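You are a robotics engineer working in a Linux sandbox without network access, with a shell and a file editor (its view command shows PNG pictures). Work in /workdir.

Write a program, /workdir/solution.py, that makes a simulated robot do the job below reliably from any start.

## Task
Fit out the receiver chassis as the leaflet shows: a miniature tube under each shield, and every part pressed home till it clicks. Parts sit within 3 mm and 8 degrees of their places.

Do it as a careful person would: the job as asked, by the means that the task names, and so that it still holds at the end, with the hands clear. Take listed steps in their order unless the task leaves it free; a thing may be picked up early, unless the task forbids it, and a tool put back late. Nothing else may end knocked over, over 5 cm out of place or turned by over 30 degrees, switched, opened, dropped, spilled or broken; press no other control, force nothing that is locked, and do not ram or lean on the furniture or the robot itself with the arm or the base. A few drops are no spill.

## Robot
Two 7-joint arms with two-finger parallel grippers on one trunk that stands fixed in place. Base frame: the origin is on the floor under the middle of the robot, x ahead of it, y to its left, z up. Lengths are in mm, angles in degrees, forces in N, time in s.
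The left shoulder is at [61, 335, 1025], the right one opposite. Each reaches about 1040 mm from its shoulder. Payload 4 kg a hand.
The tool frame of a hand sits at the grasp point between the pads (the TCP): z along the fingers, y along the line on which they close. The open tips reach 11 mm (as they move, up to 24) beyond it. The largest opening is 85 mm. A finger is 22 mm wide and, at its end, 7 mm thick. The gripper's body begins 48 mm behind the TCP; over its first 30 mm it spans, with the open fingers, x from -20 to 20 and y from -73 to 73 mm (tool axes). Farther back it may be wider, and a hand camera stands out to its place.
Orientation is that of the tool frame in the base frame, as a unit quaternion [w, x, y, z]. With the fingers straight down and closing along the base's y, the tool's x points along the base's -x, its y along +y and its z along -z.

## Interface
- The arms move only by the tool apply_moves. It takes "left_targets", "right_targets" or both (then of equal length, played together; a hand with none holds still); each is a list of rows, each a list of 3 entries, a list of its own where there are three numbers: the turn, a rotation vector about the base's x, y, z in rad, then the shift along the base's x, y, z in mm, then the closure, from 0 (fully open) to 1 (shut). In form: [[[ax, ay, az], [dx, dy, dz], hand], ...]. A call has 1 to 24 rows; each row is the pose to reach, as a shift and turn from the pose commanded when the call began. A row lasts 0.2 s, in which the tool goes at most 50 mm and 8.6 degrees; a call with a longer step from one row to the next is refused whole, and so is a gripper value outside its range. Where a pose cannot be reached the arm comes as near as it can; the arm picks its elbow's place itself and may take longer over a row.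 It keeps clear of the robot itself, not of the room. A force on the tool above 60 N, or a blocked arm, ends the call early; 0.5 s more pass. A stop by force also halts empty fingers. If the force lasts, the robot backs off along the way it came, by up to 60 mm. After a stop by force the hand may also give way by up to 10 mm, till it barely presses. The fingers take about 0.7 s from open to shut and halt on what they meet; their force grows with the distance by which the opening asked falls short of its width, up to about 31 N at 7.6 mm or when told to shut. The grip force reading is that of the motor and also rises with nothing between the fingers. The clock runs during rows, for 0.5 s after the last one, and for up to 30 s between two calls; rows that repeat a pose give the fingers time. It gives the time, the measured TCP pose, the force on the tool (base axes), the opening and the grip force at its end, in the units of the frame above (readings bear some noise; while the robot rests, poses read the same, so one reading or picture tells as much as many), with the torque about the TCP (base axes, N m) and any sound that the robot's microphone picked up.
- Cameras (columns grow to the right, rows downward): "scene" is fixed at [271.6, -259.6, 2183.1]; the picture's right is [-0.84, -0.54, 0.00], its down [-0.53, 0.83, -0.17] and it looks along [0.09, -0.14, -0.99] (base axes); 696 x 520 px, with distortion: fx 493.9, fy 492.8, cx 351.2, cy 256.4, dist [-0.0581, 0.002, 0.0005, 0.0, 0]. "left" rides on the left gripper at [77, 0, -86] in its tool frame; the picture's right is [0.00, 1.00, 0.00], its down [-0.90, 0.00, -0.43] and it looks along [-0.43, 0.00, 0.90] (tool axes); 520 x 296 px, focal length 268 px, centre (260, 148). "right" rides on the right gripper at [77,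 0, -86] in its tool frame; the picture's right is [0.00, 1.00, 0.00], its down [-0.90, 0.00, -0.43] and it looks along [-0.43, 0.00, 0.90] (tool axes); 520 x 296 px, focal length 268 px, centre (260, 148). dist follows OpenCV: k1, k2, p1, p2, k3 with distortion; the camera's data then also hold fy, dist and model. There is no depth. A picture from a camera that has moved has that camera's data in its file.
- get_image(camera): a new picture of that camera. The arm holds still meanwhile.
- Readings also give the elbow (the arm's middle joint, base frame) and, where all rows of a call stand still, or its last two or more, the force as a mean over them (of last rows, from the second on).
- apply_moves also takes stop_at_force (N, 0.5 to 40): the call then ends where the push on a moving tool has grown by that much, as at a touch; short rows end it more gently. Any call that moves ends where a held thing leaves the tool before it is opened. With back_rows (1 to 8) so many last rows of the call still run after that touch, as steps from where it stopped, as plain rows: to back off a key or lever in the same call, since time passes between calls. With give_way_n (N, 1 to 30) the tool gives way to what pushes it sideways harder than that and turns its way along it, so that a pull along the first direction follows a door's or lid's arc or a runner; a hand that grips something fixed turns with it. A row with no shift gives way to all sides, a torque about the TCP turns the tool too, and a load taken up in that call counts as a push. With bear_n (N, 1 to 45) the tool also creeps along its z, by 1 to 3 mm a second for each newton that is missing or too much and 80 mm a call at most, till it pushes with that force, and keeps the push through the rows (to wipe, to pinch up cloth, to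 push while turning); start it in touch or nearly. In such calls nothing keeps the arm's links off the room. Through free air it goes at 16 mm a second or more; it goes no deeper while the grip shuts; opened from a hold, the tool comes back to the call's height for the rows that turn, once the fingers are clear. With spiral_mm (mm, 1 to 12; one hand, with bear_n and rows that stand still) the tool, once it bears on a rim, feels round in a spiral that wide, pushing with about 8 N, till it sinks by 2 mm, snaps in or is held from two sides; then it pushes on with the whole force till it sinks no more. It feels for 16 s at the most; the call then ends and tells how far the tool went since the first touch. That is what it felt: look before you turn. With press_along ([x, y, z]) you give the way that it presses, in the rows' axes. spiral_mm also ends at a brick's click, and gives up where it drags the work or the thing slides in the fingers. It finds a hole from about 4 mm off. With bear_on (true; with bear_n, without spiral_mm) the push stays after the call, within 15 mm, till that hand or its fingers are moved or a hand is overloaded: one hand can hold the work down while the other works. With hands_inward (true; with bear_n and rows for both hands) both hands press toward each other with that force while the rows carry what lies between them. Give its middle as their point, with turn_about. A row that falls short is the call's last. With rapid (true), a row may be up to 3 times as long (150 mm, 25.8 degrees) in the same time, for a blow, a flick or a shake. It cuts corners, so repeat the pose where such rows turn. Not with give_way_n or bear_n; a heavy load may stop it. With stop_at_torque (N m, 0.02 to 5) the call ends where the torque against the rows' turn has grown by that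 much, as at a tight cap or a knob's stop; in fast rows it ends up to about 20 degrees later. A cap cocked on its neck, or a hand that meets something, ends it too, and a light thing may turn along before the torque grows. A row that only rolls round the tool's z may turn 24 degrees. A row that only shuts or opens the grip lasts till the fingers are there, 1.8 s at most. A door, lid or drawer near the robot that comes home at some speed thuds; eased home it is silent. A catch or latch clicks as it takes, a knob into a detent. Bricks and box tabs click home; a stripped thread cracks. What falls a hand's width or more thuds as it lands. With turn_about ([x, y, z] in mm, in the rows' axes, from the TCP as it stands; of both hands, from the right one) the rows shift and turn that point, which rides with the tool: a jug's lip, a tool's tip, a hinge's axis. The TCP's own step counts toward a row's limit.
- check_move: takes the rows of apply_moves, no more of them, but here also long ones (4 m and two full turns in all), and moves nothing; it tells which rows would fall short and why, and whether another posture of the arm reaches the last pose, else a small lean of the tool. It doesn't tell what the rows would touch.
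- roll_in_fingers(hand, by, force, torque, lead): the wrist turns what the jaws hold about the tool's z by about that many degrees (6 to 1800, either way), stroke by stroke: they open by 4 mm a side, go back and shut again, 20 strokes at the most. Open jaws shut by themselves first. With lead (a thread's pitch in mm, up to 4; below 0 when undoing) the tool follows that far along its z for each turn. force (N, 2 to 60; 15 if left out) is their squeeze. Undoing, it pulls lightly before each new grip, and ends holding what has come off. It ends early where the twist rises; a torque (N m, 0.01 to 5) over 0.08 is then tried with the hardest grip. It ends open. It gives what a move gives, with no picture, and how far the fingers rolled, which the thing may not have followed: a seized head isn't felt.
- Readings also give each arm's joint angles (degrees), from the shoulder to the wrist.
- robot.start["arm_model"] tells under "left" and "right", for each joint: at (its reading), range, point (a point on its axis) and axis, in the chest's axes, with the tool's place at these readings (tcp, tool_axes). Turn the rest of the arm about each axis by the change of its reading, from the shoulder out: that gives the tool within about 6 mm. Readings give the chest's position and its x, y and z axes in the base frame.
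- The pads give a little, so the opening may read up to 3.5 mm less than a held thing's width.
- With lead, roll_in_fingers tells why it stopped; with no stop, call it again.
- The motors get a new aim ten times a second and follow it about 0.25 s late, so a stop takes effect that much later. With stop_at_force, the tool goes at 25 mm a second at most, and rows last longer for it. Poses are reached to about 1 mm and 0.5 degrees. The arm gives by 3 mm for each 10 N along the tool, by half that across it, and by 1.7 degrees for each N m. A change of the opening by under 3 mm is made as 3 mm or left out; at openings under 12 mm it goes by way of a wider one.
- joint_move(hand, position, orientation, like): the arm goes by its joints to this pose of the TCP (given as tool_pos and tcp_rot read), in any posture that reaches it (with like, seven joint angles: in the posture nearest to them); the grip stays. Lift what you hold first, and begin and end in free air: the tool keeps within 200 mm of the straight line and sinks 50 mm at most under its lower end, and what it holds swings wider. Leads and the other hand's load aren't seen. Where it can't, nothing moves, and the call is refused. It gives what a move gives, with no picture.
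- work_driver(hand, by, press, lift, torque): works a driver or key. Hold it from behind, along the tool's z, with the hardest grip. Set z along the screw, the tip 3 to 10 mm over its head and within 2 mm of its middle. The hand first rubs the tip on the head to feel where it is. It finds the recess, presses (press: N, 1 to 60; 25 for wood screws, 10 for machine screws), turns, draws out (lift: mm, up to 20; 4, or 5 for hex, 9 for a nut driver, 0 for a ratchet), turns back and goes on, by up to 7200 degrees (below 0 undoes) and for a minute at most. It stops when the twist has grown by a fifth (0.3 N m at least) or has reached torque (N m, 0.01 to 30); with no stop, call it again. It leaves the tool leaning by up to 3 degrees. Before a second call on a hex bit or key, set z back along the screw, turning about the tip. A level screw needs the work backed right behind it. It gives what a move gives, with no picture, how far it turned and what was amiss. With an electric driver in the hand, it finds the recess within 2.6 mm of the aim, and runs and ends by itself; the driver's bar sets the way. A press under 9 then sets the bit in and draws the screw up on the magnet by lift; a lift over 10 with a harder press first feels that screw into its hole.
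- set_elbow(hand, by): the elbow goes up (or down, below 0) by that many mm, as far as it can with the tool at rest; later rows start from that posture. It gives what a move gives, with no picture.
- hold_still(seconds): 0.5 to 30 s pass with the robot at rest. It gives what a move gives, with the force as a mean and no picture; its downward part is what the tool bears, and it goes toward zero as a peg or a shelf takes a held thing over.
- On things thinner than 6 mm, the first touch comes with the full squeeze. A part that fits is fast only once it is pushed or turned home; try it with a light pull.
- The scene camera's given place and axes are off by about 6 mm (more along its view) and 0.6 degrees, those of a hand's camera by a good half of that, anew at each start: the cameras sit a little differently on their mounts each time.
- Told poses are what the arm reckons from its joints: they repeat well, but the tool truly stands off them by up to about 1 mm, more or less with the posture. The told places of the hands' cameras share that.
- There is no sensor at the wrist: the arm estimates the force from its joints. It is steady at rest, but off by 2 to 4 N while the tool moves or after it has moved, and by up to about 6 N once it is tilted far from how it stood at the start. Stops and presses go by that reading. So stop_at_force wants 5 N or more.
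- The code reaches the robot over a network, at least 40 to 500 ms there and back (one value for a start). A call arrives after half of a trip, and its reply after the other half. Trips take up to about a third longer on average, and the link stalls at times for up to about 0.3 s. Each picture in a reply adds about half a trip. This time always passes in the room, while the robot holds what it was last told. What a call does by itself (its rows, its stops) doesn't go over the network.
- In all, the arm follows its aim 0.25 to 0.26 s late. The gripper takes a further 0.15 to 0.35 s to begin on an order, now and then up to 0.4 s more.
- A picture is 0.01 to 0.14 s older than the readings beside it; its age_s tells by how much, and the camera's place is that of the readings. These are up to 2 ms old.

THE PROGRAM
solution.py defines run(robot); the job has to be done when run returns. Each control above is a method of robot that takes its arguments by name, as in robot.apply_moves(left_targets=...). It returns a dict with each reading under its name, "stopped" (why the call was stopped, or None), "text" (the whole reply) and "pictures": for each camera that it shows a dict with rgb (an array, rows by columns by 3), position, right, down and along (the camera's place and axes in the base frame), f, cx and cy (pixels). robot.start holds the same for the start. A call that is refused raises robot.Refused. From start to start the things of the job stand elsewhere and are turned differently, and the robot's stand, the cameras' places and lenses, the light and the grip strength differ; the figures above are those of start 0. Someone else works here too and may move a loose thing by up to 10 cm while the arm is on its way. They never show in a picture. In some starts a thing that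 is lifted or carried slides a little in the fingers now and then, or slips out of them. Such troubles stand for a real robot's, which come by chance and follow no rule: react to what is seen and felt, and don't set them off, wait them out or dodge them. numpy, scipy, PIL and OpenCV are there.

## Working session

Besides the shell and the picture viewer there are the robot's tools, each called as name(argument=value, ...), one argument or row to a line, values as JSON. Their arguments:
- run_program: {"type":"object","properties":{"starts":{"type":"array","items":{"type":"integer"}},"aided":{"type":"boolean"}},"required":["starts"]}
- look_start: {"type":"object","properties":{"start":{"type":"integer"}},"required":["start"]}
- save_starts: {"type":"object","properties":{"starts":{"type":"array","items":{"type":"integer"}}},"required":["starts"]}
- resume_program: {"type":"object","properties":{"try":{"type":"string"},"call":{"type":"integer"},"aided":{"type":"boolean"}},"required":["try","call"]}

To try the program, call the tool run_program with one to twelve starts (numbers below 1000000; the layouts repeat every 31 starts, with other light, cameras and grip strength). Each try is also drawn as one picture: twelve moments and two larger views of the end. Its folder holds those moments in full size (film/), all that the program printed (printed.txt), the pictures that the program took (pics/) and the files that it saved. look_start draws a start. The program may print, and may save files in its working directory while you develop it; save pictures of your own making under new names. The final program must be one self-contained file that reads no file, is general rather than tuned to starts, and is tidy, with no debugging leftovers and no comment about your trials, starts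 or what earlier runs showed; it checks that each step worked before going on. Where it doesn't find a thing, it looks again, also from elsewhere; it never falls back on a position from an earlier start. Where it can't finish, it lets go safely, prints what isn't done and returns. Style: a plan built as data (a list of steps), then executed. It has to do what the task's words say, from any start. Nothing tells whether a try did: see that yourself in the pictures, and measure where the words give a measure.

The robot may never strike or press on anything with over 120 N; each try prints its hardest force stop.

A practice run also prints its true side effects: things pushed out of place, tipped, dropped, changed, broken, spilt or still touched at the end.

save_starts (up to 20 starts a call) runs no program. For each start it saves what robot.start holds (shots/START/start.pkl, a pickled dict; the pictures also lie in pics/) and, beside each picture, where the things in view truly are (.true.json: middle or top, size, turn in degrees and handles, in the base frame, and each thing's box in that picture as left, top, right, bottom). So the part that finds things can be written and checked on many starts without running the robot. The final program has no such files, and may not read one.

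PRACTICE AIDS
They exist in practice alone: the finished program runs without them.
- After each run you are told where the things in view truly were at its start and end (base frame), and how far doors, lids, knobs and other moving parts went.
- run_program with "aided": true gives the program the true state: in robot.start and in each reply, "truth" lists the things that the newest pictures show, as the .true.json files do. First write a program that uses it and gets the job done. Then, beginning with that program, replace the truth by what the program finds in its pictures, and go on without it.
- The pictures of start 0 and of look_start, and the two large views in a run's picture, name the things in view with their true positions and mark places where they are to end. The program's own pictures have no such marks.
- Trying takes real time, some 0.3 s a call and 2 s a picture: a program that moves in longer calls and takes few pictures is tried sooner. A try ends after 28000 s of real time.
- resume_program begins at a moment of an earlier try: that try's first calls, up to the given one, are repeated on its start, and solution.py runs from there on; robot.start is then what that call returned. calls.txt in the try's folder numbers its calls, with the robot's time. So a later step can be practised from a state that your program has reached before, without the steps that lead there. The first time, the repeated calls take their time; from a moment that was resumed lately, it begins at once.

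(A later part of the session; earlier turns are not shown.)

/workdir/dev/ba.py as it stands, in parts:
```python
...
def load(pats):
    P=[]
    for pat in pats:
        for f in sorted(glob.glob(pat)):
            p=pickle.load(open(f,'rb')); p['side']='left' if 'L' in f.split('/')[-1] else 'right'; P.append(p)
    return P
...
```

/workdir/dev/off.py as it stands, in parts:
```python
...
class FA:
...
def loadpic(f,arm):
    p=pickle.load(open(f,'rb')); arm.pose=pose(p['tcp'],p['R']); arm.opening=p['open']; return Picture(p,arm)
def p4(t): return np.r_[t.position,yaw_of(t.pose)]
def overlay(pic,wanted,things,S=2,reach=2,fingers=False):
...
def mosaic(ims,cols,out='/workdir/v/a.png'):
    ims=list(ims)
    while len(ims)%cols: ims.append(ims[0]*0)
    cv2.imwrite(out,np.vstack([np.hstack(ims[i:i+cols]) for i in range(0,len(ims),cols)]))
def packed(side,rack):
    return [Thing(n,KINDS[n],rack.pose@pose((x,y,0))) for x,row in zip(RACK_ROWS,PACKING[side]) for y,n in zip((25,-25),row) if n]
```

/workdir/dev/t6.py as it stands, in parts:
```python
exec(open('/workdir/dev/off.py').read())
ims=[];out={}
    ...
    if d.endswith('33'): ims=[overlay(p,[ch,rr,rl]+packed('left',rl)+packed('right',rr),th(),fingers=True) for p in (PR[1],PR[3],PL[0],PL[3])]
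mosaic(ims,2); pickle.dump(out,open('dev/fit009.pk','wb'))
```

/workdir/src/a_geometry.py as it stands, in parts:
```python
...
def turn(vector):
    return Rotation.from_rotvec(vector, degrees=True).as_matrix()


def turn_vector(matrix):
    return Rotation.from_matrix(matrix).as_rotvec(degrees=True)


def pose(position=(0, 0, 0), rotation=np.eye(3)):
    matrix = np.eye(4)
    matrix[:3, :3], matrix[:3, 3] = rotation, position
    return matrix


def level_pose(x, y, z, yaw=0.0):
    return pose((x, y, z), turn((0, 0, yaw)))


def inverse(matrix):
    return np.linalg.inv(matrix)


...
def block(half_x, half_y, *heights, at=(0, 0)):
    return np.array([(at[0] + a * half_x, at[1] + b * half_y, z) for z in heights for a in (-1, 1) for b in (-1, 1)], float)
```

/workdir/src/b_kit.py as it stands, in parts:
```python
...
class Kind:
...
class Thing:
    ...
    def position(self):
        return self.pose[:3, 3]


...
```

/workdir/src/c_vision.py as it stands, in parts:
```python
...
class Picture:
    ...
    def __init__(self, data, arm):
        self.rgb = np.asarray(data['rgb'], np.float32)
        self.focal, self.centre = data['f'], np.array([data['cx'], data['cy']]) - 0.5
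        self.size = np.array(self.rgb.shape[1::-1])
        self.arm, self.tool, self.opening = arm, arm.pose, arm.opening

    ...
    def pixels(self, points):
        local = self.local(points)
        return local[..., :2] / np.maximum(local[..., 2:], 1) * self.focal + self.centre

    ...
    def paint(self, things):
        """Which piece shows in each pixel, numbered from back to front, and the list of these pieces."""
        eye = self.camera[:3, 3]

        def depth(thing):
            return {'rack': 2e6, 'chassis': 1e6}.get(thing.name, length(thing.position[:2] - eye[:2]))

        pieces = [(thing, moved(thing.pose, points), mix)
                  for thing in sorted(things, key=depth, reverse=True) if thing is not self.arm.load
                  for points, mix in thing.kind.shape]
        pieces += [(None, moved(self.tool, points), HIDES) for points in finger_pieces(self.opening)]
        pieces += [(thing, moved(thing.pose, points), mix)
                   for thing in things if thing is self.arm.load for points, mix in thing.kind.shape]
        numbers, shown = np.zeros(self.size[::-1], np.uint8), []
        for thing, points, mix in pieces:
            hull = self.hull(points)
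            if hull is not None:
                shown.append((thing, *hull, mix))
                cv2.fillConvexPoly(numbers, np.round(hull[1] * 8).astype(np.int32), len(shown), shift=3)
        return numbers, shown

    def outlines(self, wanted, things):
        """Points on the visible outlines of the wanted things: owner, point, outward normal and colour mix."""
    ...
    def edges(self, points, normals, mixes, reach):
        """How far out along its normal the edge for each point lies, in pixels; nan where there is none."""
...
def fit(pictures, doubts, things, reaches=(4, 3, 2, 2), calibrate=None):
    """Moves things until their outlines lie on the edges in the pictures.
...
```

View /workdir/v/a.png

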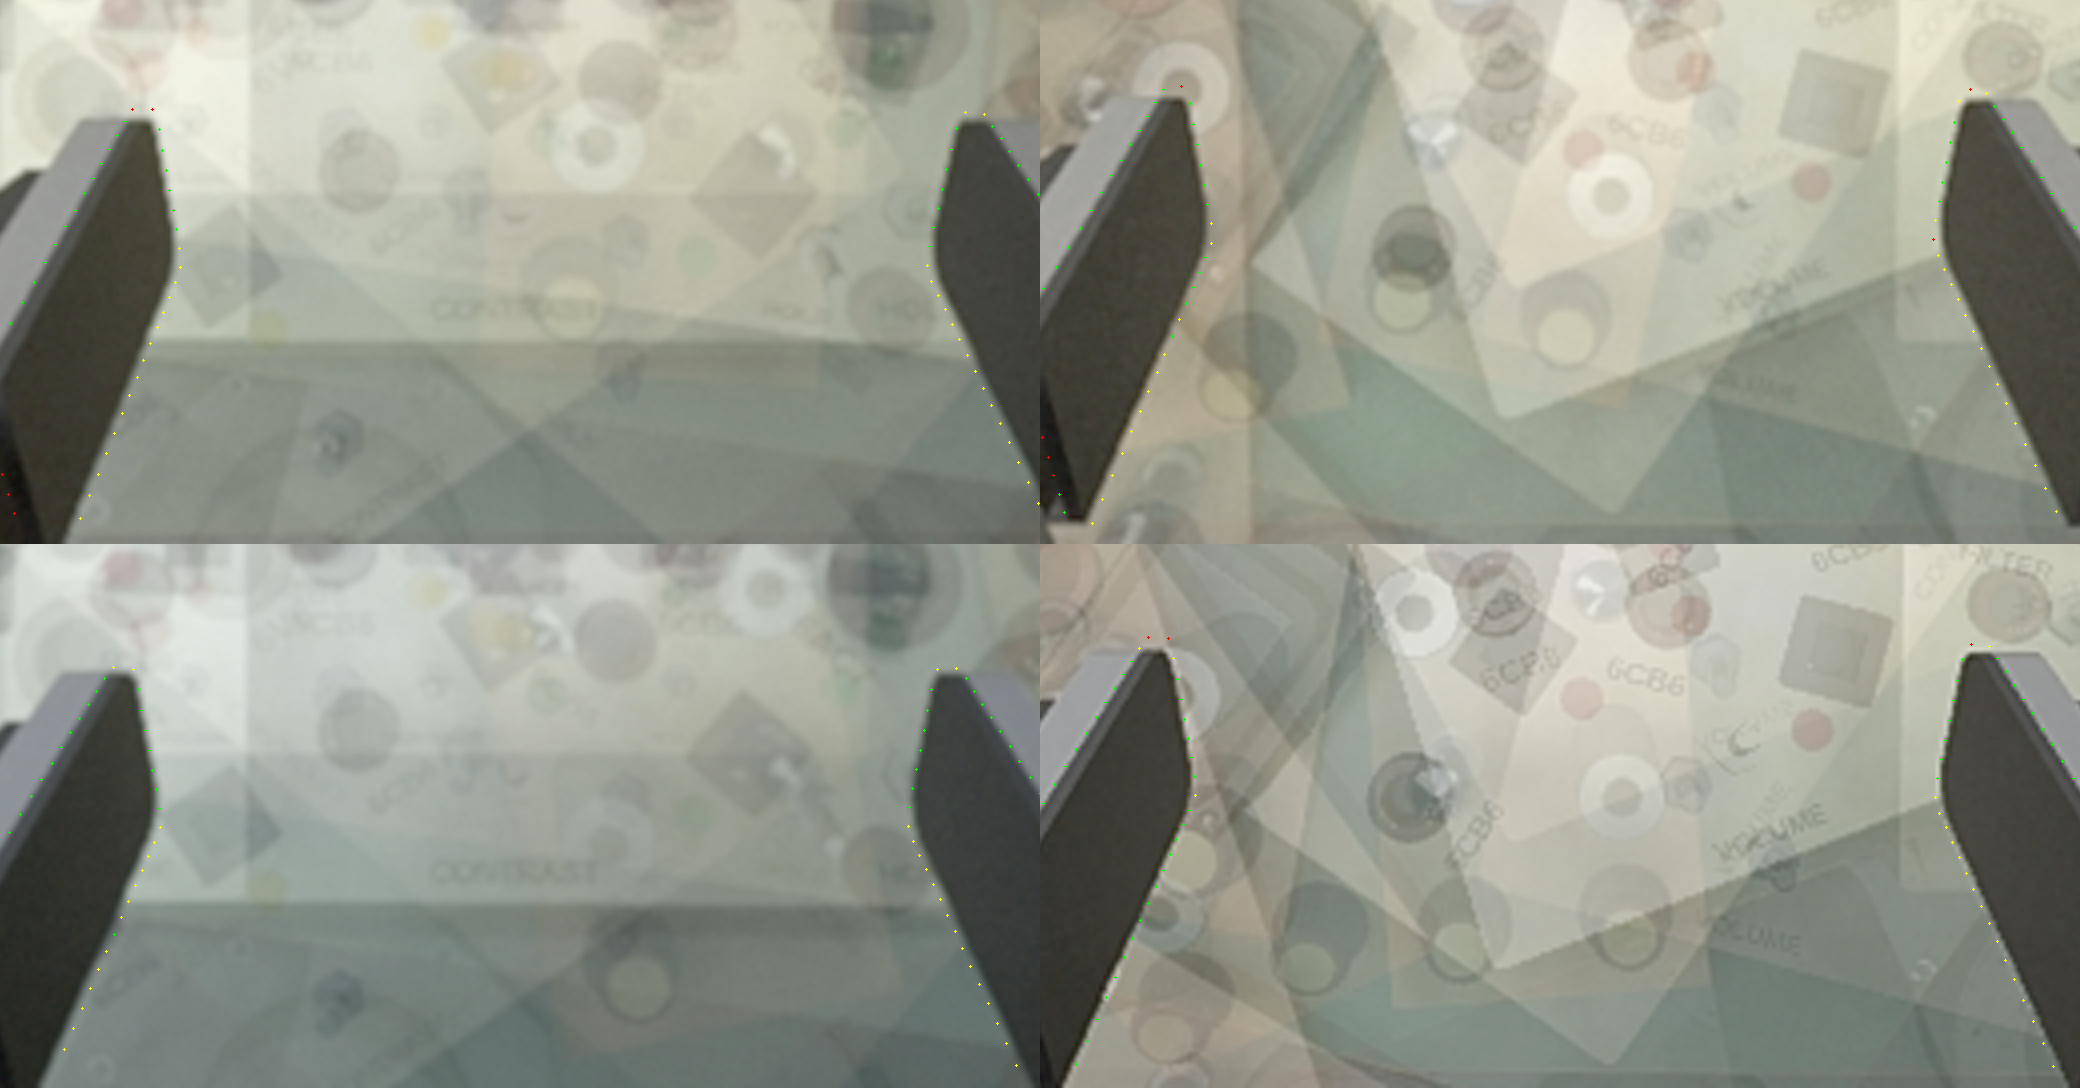

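```bash
cd /workdir; cat > dev/t7.py <<'EOF'
exec(open('/workdir/dev/off.py').read())
from scipy.optimize import minimize
F=pickle.load(open('dev/fit009.pk','rb')); ims=[]
finger_pieces=lambda o:[]
def pad(side,h,a,tip,th,c,toe):
    P=np.vstack([block(a,th/2,tip-37,tip-c,at=(0,h+th/2)),block(a-c*.3,th/2,tip-c*.3,at=(0,h+th/2)),block(a-c,th/2,tip,at=(0,h+th/2))])
    P[:,1]+=toe*(P[:,2]-tip)/37; P[:,1]*=side; return P
D=[]
for d in F:
  for k,s in enumerate('RL'):
    R=FA(); R.mount=F[d][k]
    P=[loadpic(f,R) for f in sorted(glob.glob(d+'/s%s*.pkl'%s))]
    p=P[0]; p.tool=np.eye(4); p.rgb=np.mean([q.rgb for q in P],0); D.append(p)
def ev(x,show=False):
    c=0;res=[]
    for p in D[::1 if show else 2]:
        K=Kind([(pad(s,p.opening/2+x[0],*x[1:]),DARK) for s in(1,-1)]); t=Thing('pads',K,np.eye(4))
        sc=fit([p],{t:(5,5,5,0,0,0)},[],(5,3,2)); o,P,N,M=p.outlines([t],[t]); g=p.edges(P,N,M,2)
        keep=(p.pixels(P)[:,1]<255)
        c+=np.mean(np.minimum(np.nan_to_num(g[keep],nan=9)**2,1)); res.append(np.r_[t.position,sc])
        if show and len(ims)<4: im=overlay(p,[t],[],S=4); ims.append(np.uint8(255*(im/255.)**.6)[160*4:,130*4:390*4])
    res=np.array(res)
    if show: print(res,res.mean(0),res.std(0))
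    return c/len(res)+.02*np.sum(res[:,:3].mean(0)**2)
x0=np.array([0.2,10.5,11,2,2.5,0])
r=minimize(ev,x0,method='Nelder-Mead',options=dict(maxfev=350,initial_simplex=np.vstack([x0,x0+np.diag([.4,.6,.8,.5,1,.4])])))
print(r.x,r.fun); ev(r.x,True); mosaic(ims,2)
EOF
time python3 dev/t7.py
```

```text
[ 0.04 10.71 11.24  1.6   4.04  0.08] 0.0263795864409774
[[ 0.14 -0.43  0.52  0.89]
 [-0.06 -0.    0.29  0.88]
 [-1.56  0.82  1.28  0.89]
 [ 0.9  -1.32  0.03  0.87]
 [ 0.25 -0.04  0.13  0.86]
 [-0.36 -0.64 -0.36  0.91]
 [ 1.26 -0.23 -0.9   0.88]
 [-0.66 -0.67 -0.74  0.89]
 [-0.06 -0.2   0.1   0.9 ]
 [ 0.22  0.05  0.57  0.91]
 [-0.21  0.17 -0.23  0.98]
 [-0.75  0.14  0.82  0.91]
 [ 0.    0.14  0.17  0.89]
 [ 0.81 -0.27 -0.06  0.93]
 [ 0.04  0.78  0.26  0.92]
 [ 1.02 -0.18 -0.29  0.88]
 [-0.54  0.57 -0.35  0.86]
 [ 0.49 -0.04 -1.27  0.86]
 [ 0.29 -0.01 -0.11  0.86]
 [ 0.19 -0.29 -0.18  0.86]
 [ 0.13  0.77  0.21  0.9 ]
 [-0.35 -0.36  0.92  0.86]
 [-0.17  0.1  -0.71  0.88]
 [-0.6  -0.16  0.11  0.91]] [ 0.02 -0.06  0.01  0.89] [0.61 0.48 0.57 0.03]
real	0m10.771s
user	0m10.680s
sys	0m0.246s
```

View /workdir/v/a.png

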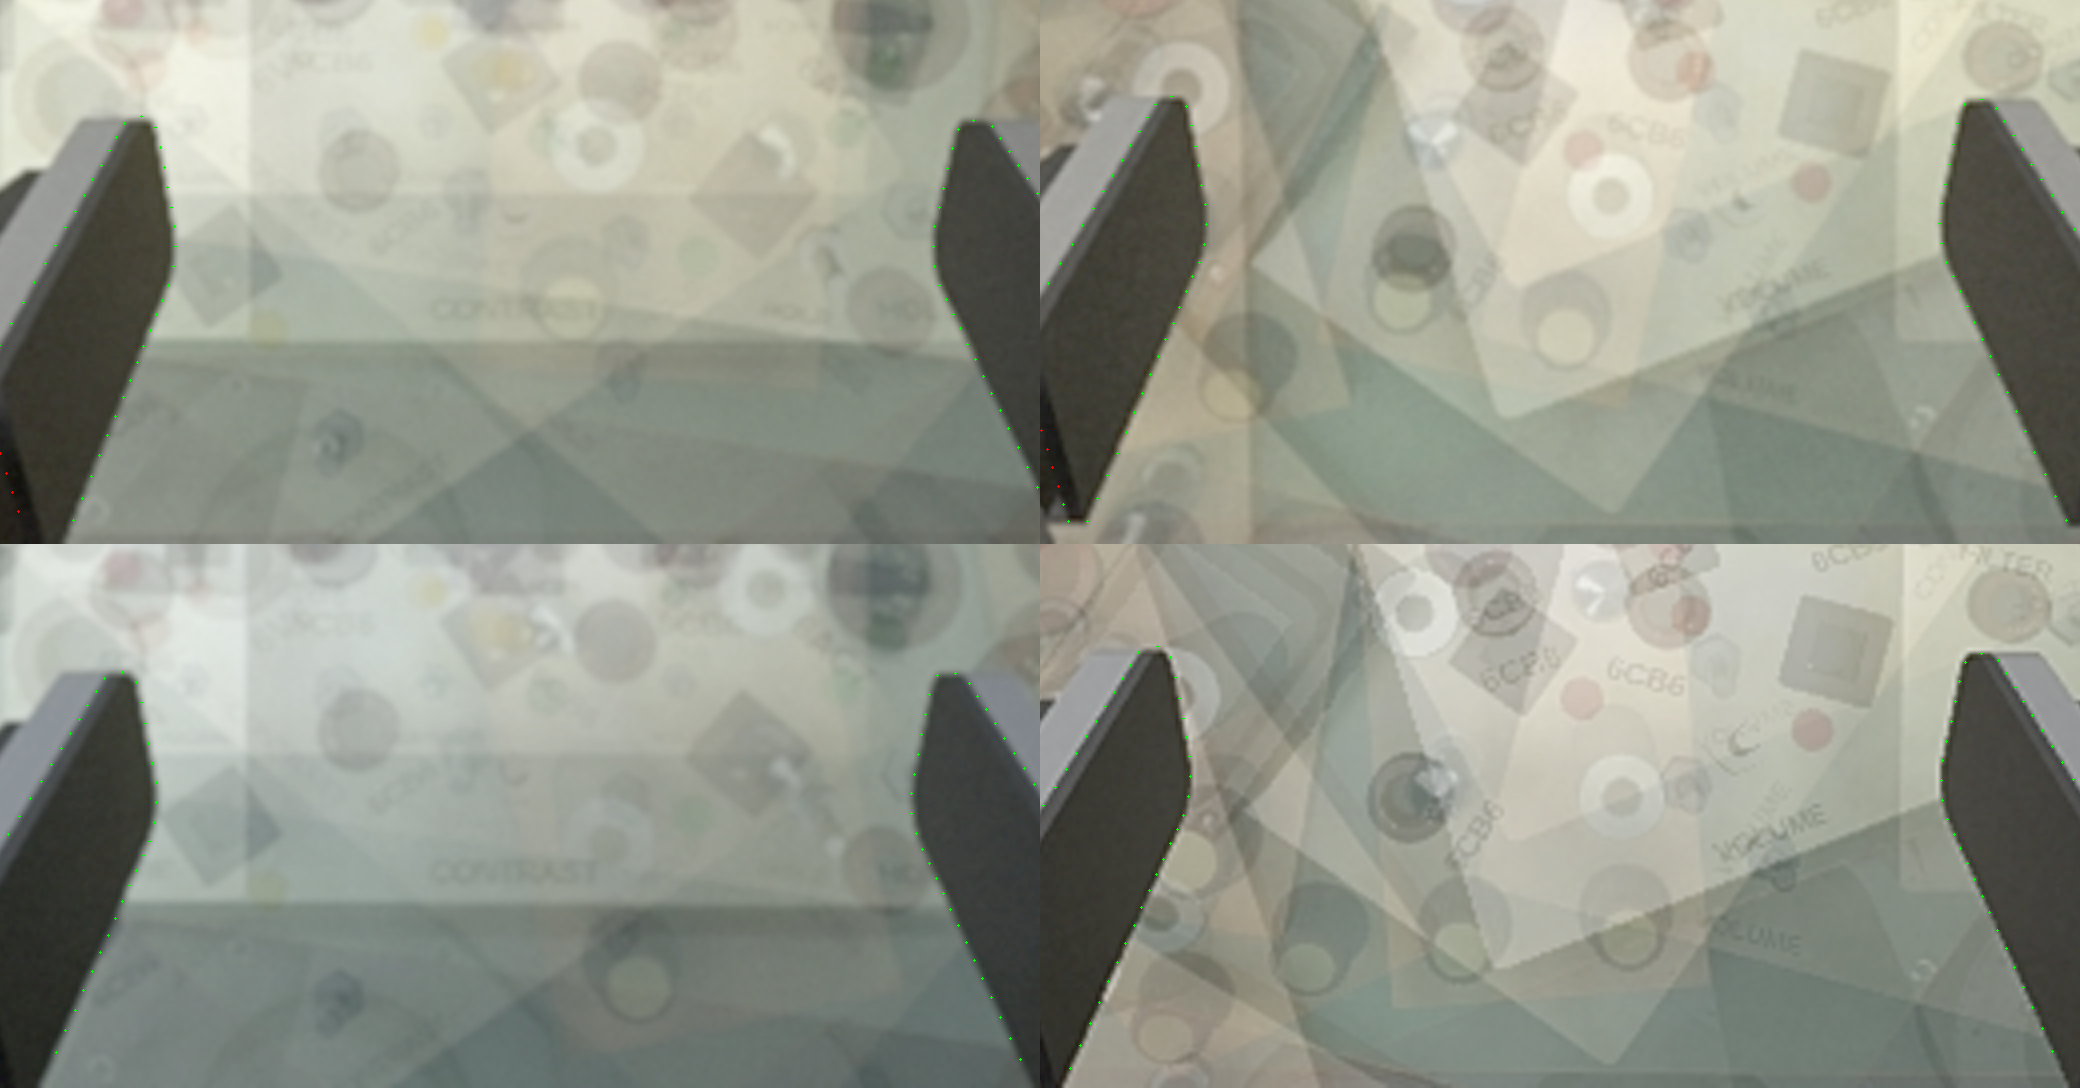

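```bash
cd /workdir; sed -i 's/self.arm, self.tool, self.opening = arm, arm.pose, arm.opening/self.arm, self.tool, self.opening, self.load = arm, arm.pose, arm.opening, arm.load/; s/is not self.arm.load/is not self.load/; s/is self.arm.load for/is self.load for/' src/c_vision.py
cat > dev/t8.py <<'EOF'
exec(open('/workdir/dev/off.py').read())
R=FA(); R.mount=R.mount@pose([-0.45,-1.7,-1.0],turn([-0.15,-0.38,0.28]))
ch=Thing('chassis',CHASSIS,level_pose(659.5,-165.7,788.1,-.05)); tr=Thing('transformer',TRANSFORMER,ch.pose@pose(TRANSFORMER_AT))
rr=Thing('rack',RACK,level_pose(676.6,-413.7,755.2,-2.3)); parts=packed('right',rr); things=[ch,tr,rr]+parts
ims=[]
for n,i,seat in [('short',1,OCTAL[2]),('cap',0,OCTAL[0]),('mini',4,MINIATURE[3]),('shield',5,(-4,-132,0)),('can',2,SQUARE[0]),('knob',8,SHAFTS[2])]:
    t=parts[i]; R.load=None; P=[loadpic('runs/006_start0/%s_%d.pkl'%(n,k),R) for k in range(5)]
    a=t.position.copy(); s=fit(P[:1],{t:(3,3,1,0,0,0)},things); print(n,'pick',np.array(s),t.position-a); row=[overlay(P[0],[t],things)]
    t.pose[:3,3]=a; hold=inverse(P[1].tool)@t.pose
    for k in (1,2,3):
        P[k].load=t; t.pose=P[k].tool@hold; a=t.pose.copy(); s=fit([P[k]],{t:(3,3,3,4,4,0)},things,(8,5,3,2,2))
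        print('   ',k,np.array(s),t.position-a[:3,3],turn_vector(t.pose[:3,:3]@a[:3,:3].T))
    c=p4(ch); s=fit([P[3]],{ch:(3,3,3,0,0,.5)},things); print('    chassis',np.array(s),p4(ch))
    row.append(overlay(P[3],[t,ch],things,fingers=True)); ims+=[row[0][100:,260:780],row[1][100:,260:780]]
    t.pose=ch.pose@pose(seat)
mosaic(ims,4)
EOF
python3 dev/t8.py
```

```text
short pick [0.86] [-0.52 -0.05 -0.13]
    1 [0.41] [0.42 0.45 0.72] [1.21 1.47 0.  ]
    2 [0.56] [ 2.98 -0.66  4.88] [-0.79 -0.68  0.  ]
    3 [0.6] [ 2.42 -0.9  -0.53] [-1.14 -2.77 -0.  ]
    chassis [0.99] [ 659.74 -165.76  787.62   -0.12]
cap pick [0.91] [-0.6   1.44  0.19]
    1 [0.85] [ 0.23  0.09 -0.82] [ 0.19 -0.52  0.  ]
    2 [0.92] [ 0.24 -0.   -1.06] [ 0.13 -0.58  0.  ]
    3 [0.91] [ 0.02 -0.13 -1.02] [ 0.01 -0.39  0.  ]
    chassis [0.96] [ 659.62 -165.6   787.6    -0.08]
mini pick [0.65] [-0.28  1.31 -0.02]
    1 [0.61] [ 1.43  3.59 -1.42] [ 6.89 -2.97 -0.01]
    2 [0.87] [-0.4  -0.25 -0.96] [0.27 0.25 0.01]
    3 [0.8] [ 5.96 -0.47  0.72] [-0.16 -8.89 -0.  ]
    chassis [0.97] [ 659.7  -165.44  787.66   -0.07]
shield pick [0.79] [ 0.2   1.45 -0.05]
    1 [0.55] [-0.51 -0.37 -0.39] [ 0.24  0.35 -0.01]
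    2 [0.55] [ 0.12 -1.48 -1.15] [-0.87 -0.43 -0.01]
    3 [0.43] [ 0.82 -1.61 -1.53] [-1.01 -1.2   0.04]
    chassis [1.] [ 659.52 -165.53  787.99   -0.04]
can pick [0.9] [-0.58  0.26 -0.21]
    1 [0.56] [-2.09 -0.41 -4.18] [ 0.3  -0.3   0.01]
    2 [0.81] [-4.78 -0.25 -6.15] [0.65 2.59 0.06]
    3 [0.62] [-4.52 -0.22 -6.59] [0.71 2.09 0.  ]
    chassis [0.99] [ 659.33 -165.83  787.83   -0.18]
knob pick [0.65] [-0.52  1.33  0.01]
    1 [0.52] [-0.97 -0.21 -4.1 ] [-0.37 -2.05  0.04]
    2 [0.56] [-1.29  0.05 -5.13] [ 0.71 -2.05  0.03]
    3 [0.53] [-0.71  0.28 -2.4 ] [ 1.11 -1.13 -0.08]
    chassis [0.99] [ 659.54 -165.46  787.68   -0.07]
```

View /workdir/v/a.png

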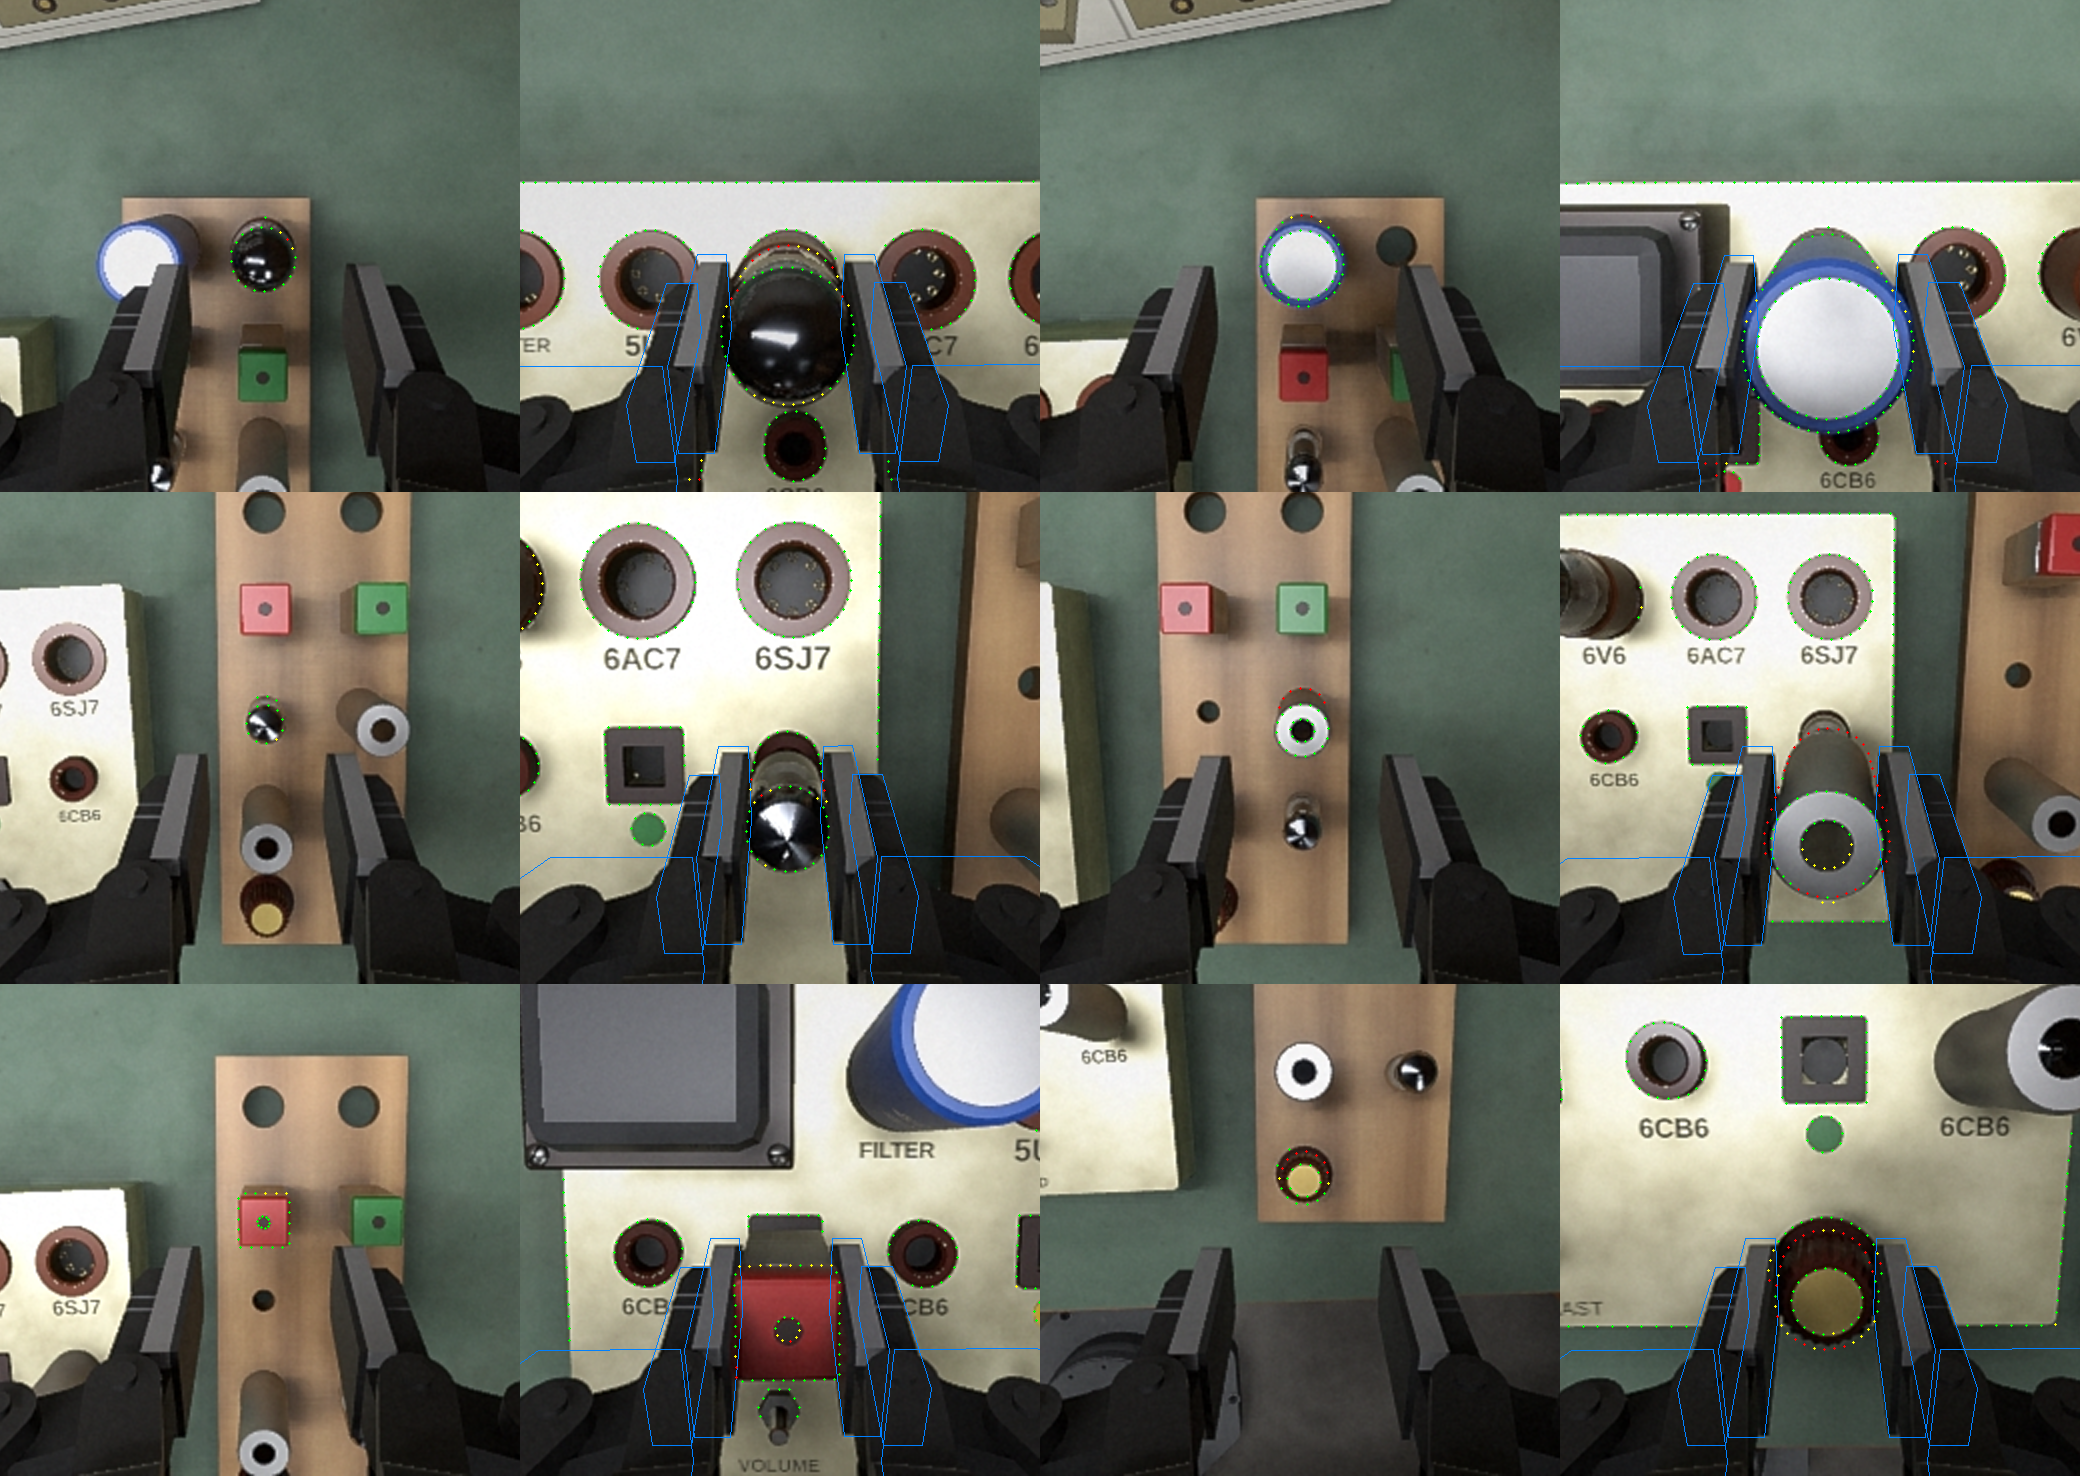

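```bash
cd /workdir; python3 - <<'EOF'
import pickle
s=pickle.load(open('shots/3/start.pkl','rb'))
print([k for k in s]); print(s['left_tcp_rot'],s['left_tool_pos']); p=s['pictures']['left']; print({k:v for k,v in p.items() if k!='rgb'})
print(s['arm_model']['right'])
import numpy as np
from scipy.spatial.transform import Rotation as Rot
for i in range(0,31,3):
    s=pickle.load(open('shots/%d/start.pkl'%i,'rb'))
    for side in ('left','right'):
        p=s['pictures'][side]; q=s[side+'_tcp_rot']; R=Rot.from_quat([*q[1:],q[0]]).as_matrix()
        print(i,side,np.round(R.T@(np.array(p['position'])-s[side+'_tool_pos']),1),np.round(R.T@p['along'],4),s[side+'_tool_pos'],s['chest position'])
EOF
cat runs/006_start0/printed.txt | head -40 | cut -c1-220
```

```text
['stopped', 'text', 'time', 'left_tool_pos', 'left_tcp_rot', 'left_wrist_force', 'left_ft_torque', 'left_opening', 'left_grip_force', 'left_joint angles', 'left_elbow', 'right_tool_pos', 'right_tcp_rot', 'right_wrist_force', 'right_ft_torque', 'right_opening', 'right_grip_force', 'right_joint angles', 'right_elbow', 'chest position', 'chest axes', 'pictures', 'arm_model']
[0.0, 0.0, 1.0, 0.0] [538.7, 72.0, 1076.7]
{'position': array([ 461.2,   71.8, 1161.7]), 'right': array([6.e-04, 1.e+00, 1.e-03]), 'down': array([ 0.9029, -0.001 ,  0.4298]), 'along': array([ 4.298e-01,  7.000e-04, -9.029e-01]), 'f': 268.3, 'cx': 260.0, 'cy': 148.0, 'age_s': 0.029}
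{'at': [-52.77, 38.21, -93.23, 93.7, 38.16, 89.07, 137.91], 'range': [[-175.0, 175.0], [-126.0, 126.0], [-175.0, 175.0], [2.0, 145.0], [-175.0, 175.0], [-117.0, 117.0], [-175.0, 175.0]], 'point': [[60.0, -330.0, -128.4], [55.7, -333.3, 0.0], [129.4, -440.7, 165.3], [204.8, -540.6, 334.6], [356.2, -397.2, 335.2], [434.8, -326.1, 333.5], [434.7, -326.0, 166.0]], 'axis': [[0.0, 0.0, 1.0], [0.7962, 0.605, 0.0], [-0.3742, 0.4925, -0.7858], [-0.5194, 0.5906, 0.6176], [-0.7425, -0.6697, 0.0159], [-0.6698, 0.7426, -0.0003], [-0.0004, 0.0001, 1.0]], 'slides': [False, False, False, False, False, False, False], 'tcp': [434.8, -326.0, 24.0], 'tool_axes': [[-1.0, 0.0008, -0.0004], [0.0008, 1.0, -0.0001], [0.0004, -0.0001, -1.0]]}
0 left [ 76.1   0.2 -85. ] [-0.4308 -0.001   0.9024] [434.4, 151.3, 1052.9] [-0.1, 0.0, 1024.8]
0 right [ 75.8  -0.3 -84.7] [-4.314e-01 -8.000e-04  9.021e-01] [270.8, -604.5, 1020.4] [-0.1, 0.0, 1024.8]
3 left [ 77.5  -0.2 -85. ] [-4.298e-01  7.000e-04  9.029e-01] [538.7, 72.0, 1076.7] [-0.0, -0.0, 1024.7]
3 right [ 77.5  -0.2 -84.9] [-4.299e-01  8.000e-04  9.029e-01] [434.6, -326.1, 1048.9] [-0.0, -0.0, 1024.7]
6 left [ 77.4  -0.7 -85.1] [-0.4305  0.0017  0.9026] [455.6, 591.9, 1044.0] [0.0, -0.1, 1024.7]
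6 right [ 77.4   0.  -85.2] [-4.306e-01  8.000e-04  9.025e-01] [265.3, -609.3, 1044.8] [0.0, -0.1, 1024.7]
9 left [ 77.7  -0.4 -85.1] [-0.4297 -0.      0.9029] [536.2, 87.8, 1004.6] [0.1, 0.1, 1024.9]
9 right [ 77.7  -0.3 -84.7] [-4.301e-01  2.000e-04  9.028e-01] [547.8, -417.9, 1018.0] [0.1, 0.1, 1024.9]
12 left [ 77.6   0.  -84.9] [-4.293e-01 -7.000e-04  9.032e-01] [525.9, 135.8, 1004.2] [0.1, -0.1, 1024.8]
12 right [ 77.7   0.3 -84.7] [-4.293e-01 -3.000e-04  9.031e-01] [466.1, -280.4, 1083.0] [0.1, -0.1, 1024.8]
15 left [ 76.3  -0.6 -85.6] [-4.292e-01  3.000e-04  9.033e-01] [450.2, 96.0, 1091.5] [0.0, 0.2, 1024.8]
15 right [ 76.5  -0.5 -84.9] [-0.4303 -0.      0.9027] [463.8, -283.0, 1016.1] [0.0, 0.2, 1024.8]
18 left [ 76.7  -0.3 -85.3] [-0.429  -0.0017  0.9033] [517.5, 165.5, 1034.5] [-0.0, -0.2, 1024.8]
18 right [ 77.2  -0.6 -85. ] [-4.298e-01 -1.000e-04  9.029e-01] [467.3, -278.0, 1044.7] [-0.0, -0.2, 1024.8]
21 left [ 77.4  -0.2 -85.5] [-0.4304  0.      0.9026] [451.4, 87.7, 1090.7] [-0.0, -0.1, 1024.9]
21 right [ 77.4  -0.2 -84.9] [-4.304e-01  5.000e-04  9.027e-01] [431.1, -331.5, 1059.3] [-0.0, -0.1, 1024.9]
24 left [ 77.5   0.4 -85.2] [-4.316e-01  2.000e-04  9.020e-01] [463.8, 579.8, 1012.6] [-0.0, -0.0, 1024.8]
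24 right [ 77.1   0.3 -85. ] [-4.306e-01  3.000e-04  9.026e-01] [256.2, -615.7, 1109.3] [-0.0, -0.0, 1024.8]
27 left [ 76.3  -0.5 -85.2] [-0.4302 -0.0024  0.9027] [451.3, 88.5, 1099.4] [0.2, -0.1, 1024.7]
27 right [ 76.5  -0.9 -84.9] [-0.4293 -0.0014  0.9032] [270.3, -610.3, 1010.2] [0.2, -0.1, 1024.7]
30 left [ 76.9  -0.9 -84.8] [-4.297e-01 -9.000e-04  9.030e-01] [457.5, 589.5, 1059.6] [-0.1, 0.1, 1024.9]
30 right [ 77.4  -0.6 -84.7] [-0.4299 -0.0019  0.9029] [262.3, -609.3, 1050.1] [-0.1, 0.1, 1024.9]
short at t 30.3 p [774.1, -442.5, 808.1] F [0.1, 2.3, 0.4] T [-0.26, -0.16, -0.04] op 37.4 gf 0.1 {}
   err [-0.3  0.2  0. ] [-11.4, 53.8, -1.8, 72.3, -4.1, 29.2, 11.3]
 shut t 31.5 p [774.3, -442.2, 808.2] F [0.8, 1.6, 2.4] T [-0.28, -0.03, 0.01] op 28.0 gf 31.4 {}
 lifted t 33.1 p [773.8, -441.8, 832.7] F [-0.7, 2.1, -0.6] T [-0.26, -0.28, -0.16] op 28.0 gf 31.1 {}
 hover t 40.2 p [706.8, -206.9, 860.5] F [0.4, 2.1, 0.0] T [-0.29, 0.0, 0.02] op 28.0 gf 30.9 {}
   err [-0.4 -0.1  0.5] [16.9, 42.3, 6.2, 85.9, 2.5, 27.6, -15.0]
  k=8 d=[ 0.2 -0.2  6.2] t 42.4 p [706.6, -207.2, 850.2] F [-1.5, 1.0, -0.3] T [-0.16, -0.18, -0.01] op 28.0 gf 30.1 {}
  k=6 d=[0.2 0.1 5.8] t 43.2 p [706.6, -206.9, 849.8] F [-2.2, 1.5, -0.2] T [-0.45, 0.06, -0.04] op 28.0 gf 30.6 {}
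  k=4 d=[ 0.4 -0.1  3.5] t 44.1 p [706.8, -207.1, 847.5] F [-2.8, -0.5, -1.3] T [-0.22, -0.08, 0.17] op 28.0 gf 31.4 {}
  k=2 d=[ 0.3 -0.3  2.5] t 44.9 p [706.7, -207.3, 846.5] F [-1.8, -0.5, 1.3] T [-0.18, 0.0, 0.25] op 28.0 gf 30.2 {}
  k=0 d=[ 0.4 -0.3  2.5] t 45.7 p [706.8, -207.3, 846.5] F [-3.3, -0.6, 4.5] T [-0.24, 0.12, 0.19] op 28.0 gf 31.0 {}
  k=-2 d=[ 0.4 -0.3  2.4] t 46.5 p [706.8, -207.3, 846.4] F [-4.5, -0.8, 7.2] T [-0.27, 0.18, 0.19] op 28.0 gf 30.5 {}
  k=-4 d=[ 0.4 -0.4  2.4] t 47.3 p [706.8, -207.4, 846.4] F [-5.7, -1.1, 9.7] T [-0.27, 0.24, 0.19] op 28.0 gf 30.7 {}
  k=-6 d=[ 0.5 -0.4  2.3] t 48.1 p [706.9, -207.4, 846.3] F [-6.8, -1.2, 12.6] T [-0.3, 0.3, 0.17] op 28.0 gf 30.9 {}
  k=-8 d=[ 0.7 -0.3  2.2] t 48.9 p [707.1, -207.3, 846.2] F [-7.7, -1.1, 15.2] T [-0.28, 0.29, 0.18] op 28.0 gf 30.8 {}
  k=-10 d=[-0.3 -0.6  1. ] t 49.8 p [706.1, -207.6, 845.0] F [-9.3, -0.2, 18.1] T [-0.44, 0.06, 0.1] op 28.0 gf 30.5 {'heard': 'snap'}
['time: 49.8', 'heard: snap']
 relax t 50.6 p [706.3, -207.6, 845.1] F [-1.8, 0.8, 0.4] T [-0.28, -0.16, 0.11] op 28.0 gf 30.6 {}
 open t 51.8 p [707.3, -207.0, 846.3] F [1.6, 1.4, -0.7] T [-0.14, 0.11, -0.02] op 38.1 gf 0.0 {}
cap at t 58.2 p [777.2, -392.2, 818.6] F [-0.6, 0.9, 0.2] T [-0.26, -0.23, 0.16] op 44.1 gf 0.1 {}
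   err [0.7 0.5 0.5] [-5.8, 52.4, -0.3, 73.0, -2.3, 29.7, 5.2]
 shut t 59.5 p [777.0, -392.6, 818.2] F [0.3, 2.0, 0.1] T [-0.37, -0.09, 0.05] op 34.3 gf 30.4 {}
 lifted t 61.0 p [777.4, -392.8, 843.3] F [0.8, 0.5, -1.9] T [0.06, -0.03, 0.02] op 34.3 gf 30.6 {}
 hover t 66.9 p [707.0, -113.5, 870.5] F [0.4, 1.5, -1.7] T [-0.12, -0.08, 0.13] op 34.3 gf 30.8 {}
   err [-0.5 -0.5  0.5] [27.5, 44.9, 8.9, 78.4, 5.3, 34.0, -26.3]
  k=8 d=[0.9 0.2 9.9] t 69.1 p [707.4, -113.8, 863.9] F [0.3, 1.6, 4.2] T [-0.21, 0.15, -0.02] op 34.3 gf 30.2 {}
  k=6 d=[1.  0.3 9.6] t 69.9 p [707.5, -113.7, 863.6] F [-1.6, 0.7, 5.9] T [-0.15, 0.12, 0.05] op 34.3 gf 30.9 {}
  k=4 d=[0.9 0.3 7.6] t 70.7 p [707.4, -113.7, 861.6] F [-1.6, 0.3, 4.7] T [-0.19, 0.05, 0.17] op 34.3 gf 30.7 {}
  k=2 d=[0.9 0.3 7.3] t 71.5 p [707.4, -113.7, 861.3] F [-2.2, 0.0, 6.9] T [-0.21, 0.16, 0.17] op 34.3 gf 30.6 {}
  k=0 d=[1.  0.2 6.8] t 72.4 p [707.5, -113.8, 860.8] F [-2.8, -0.4, 9.0] T [-0.21, 0.23, 0.18] op 34.3 gf 30.9 {}
  k=-2 d=[0.9 0.1 6.4] t 73.2 p [707.4, -113.9, 860.4] F [-2.4, -1.1, 10.2] T [-0.02, 0.26, 0.32] op 34.3 gf 30.5 {}
  k=-4 d=[2.2 0.5 5.8] t 74.0 p [708.7, -113.5, 859.8] F [-2.1, -0.5, 11.1] T [-0.27, 0.18, 0.14] op 34.3 gf 30.6 {}
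  k=-6 d=[2.7 0.5 5.1] t 75.0 p [709.2, -113.5, 859.1] F [-1.4, -0.8, 14.4] T [-0.15, 0.26, 0.1] op 34.3 gf 31.0 {}
  k=-8 d=[3.1 0.5 4.9] t 75.8 p [709.6, -113.5, 858.9] F [-1.7, -1.1, 16.1] T [-0.13, 0.26, 0.13] op 34.3 gf 30.4 {}
  k=-10 d=[3.3 0.3 1.7] t 76.6 p [709.8, -113.7, 855.7] F [-1.3, -0.4, 13.5] T [-0.32, 0.1, 0.01] op 34.3 gf 30.8 {'heard': 'snap'}
['time: 76.6', 'heard: snap']
 relax t 77.4 p [708.8, -113.9, 855.7] F [3.9, 2.2, -2.5] T [-0.11, -0.32, 0.0] op 34.3 gf 31.2 {}
 open t 79.0 p [708.7, -113.8, 855.7] F [-0.4, 1.2, 0.4] T [-0.17, -0.08, -0.01] op 44.4 gf 0.0 {}
mini at t 87.5 p [673.9, -388.7, 793.9] F [-0.5, 1.7, 0.0] T [-0.36, -0.11, -0.05] op 28.3 gf 0.0 {}
   err [ 0.4 -0.1  0.4] [-7.2, 45.7, -1.3, 92.5, -1.9, 21.8, 6.0]
```

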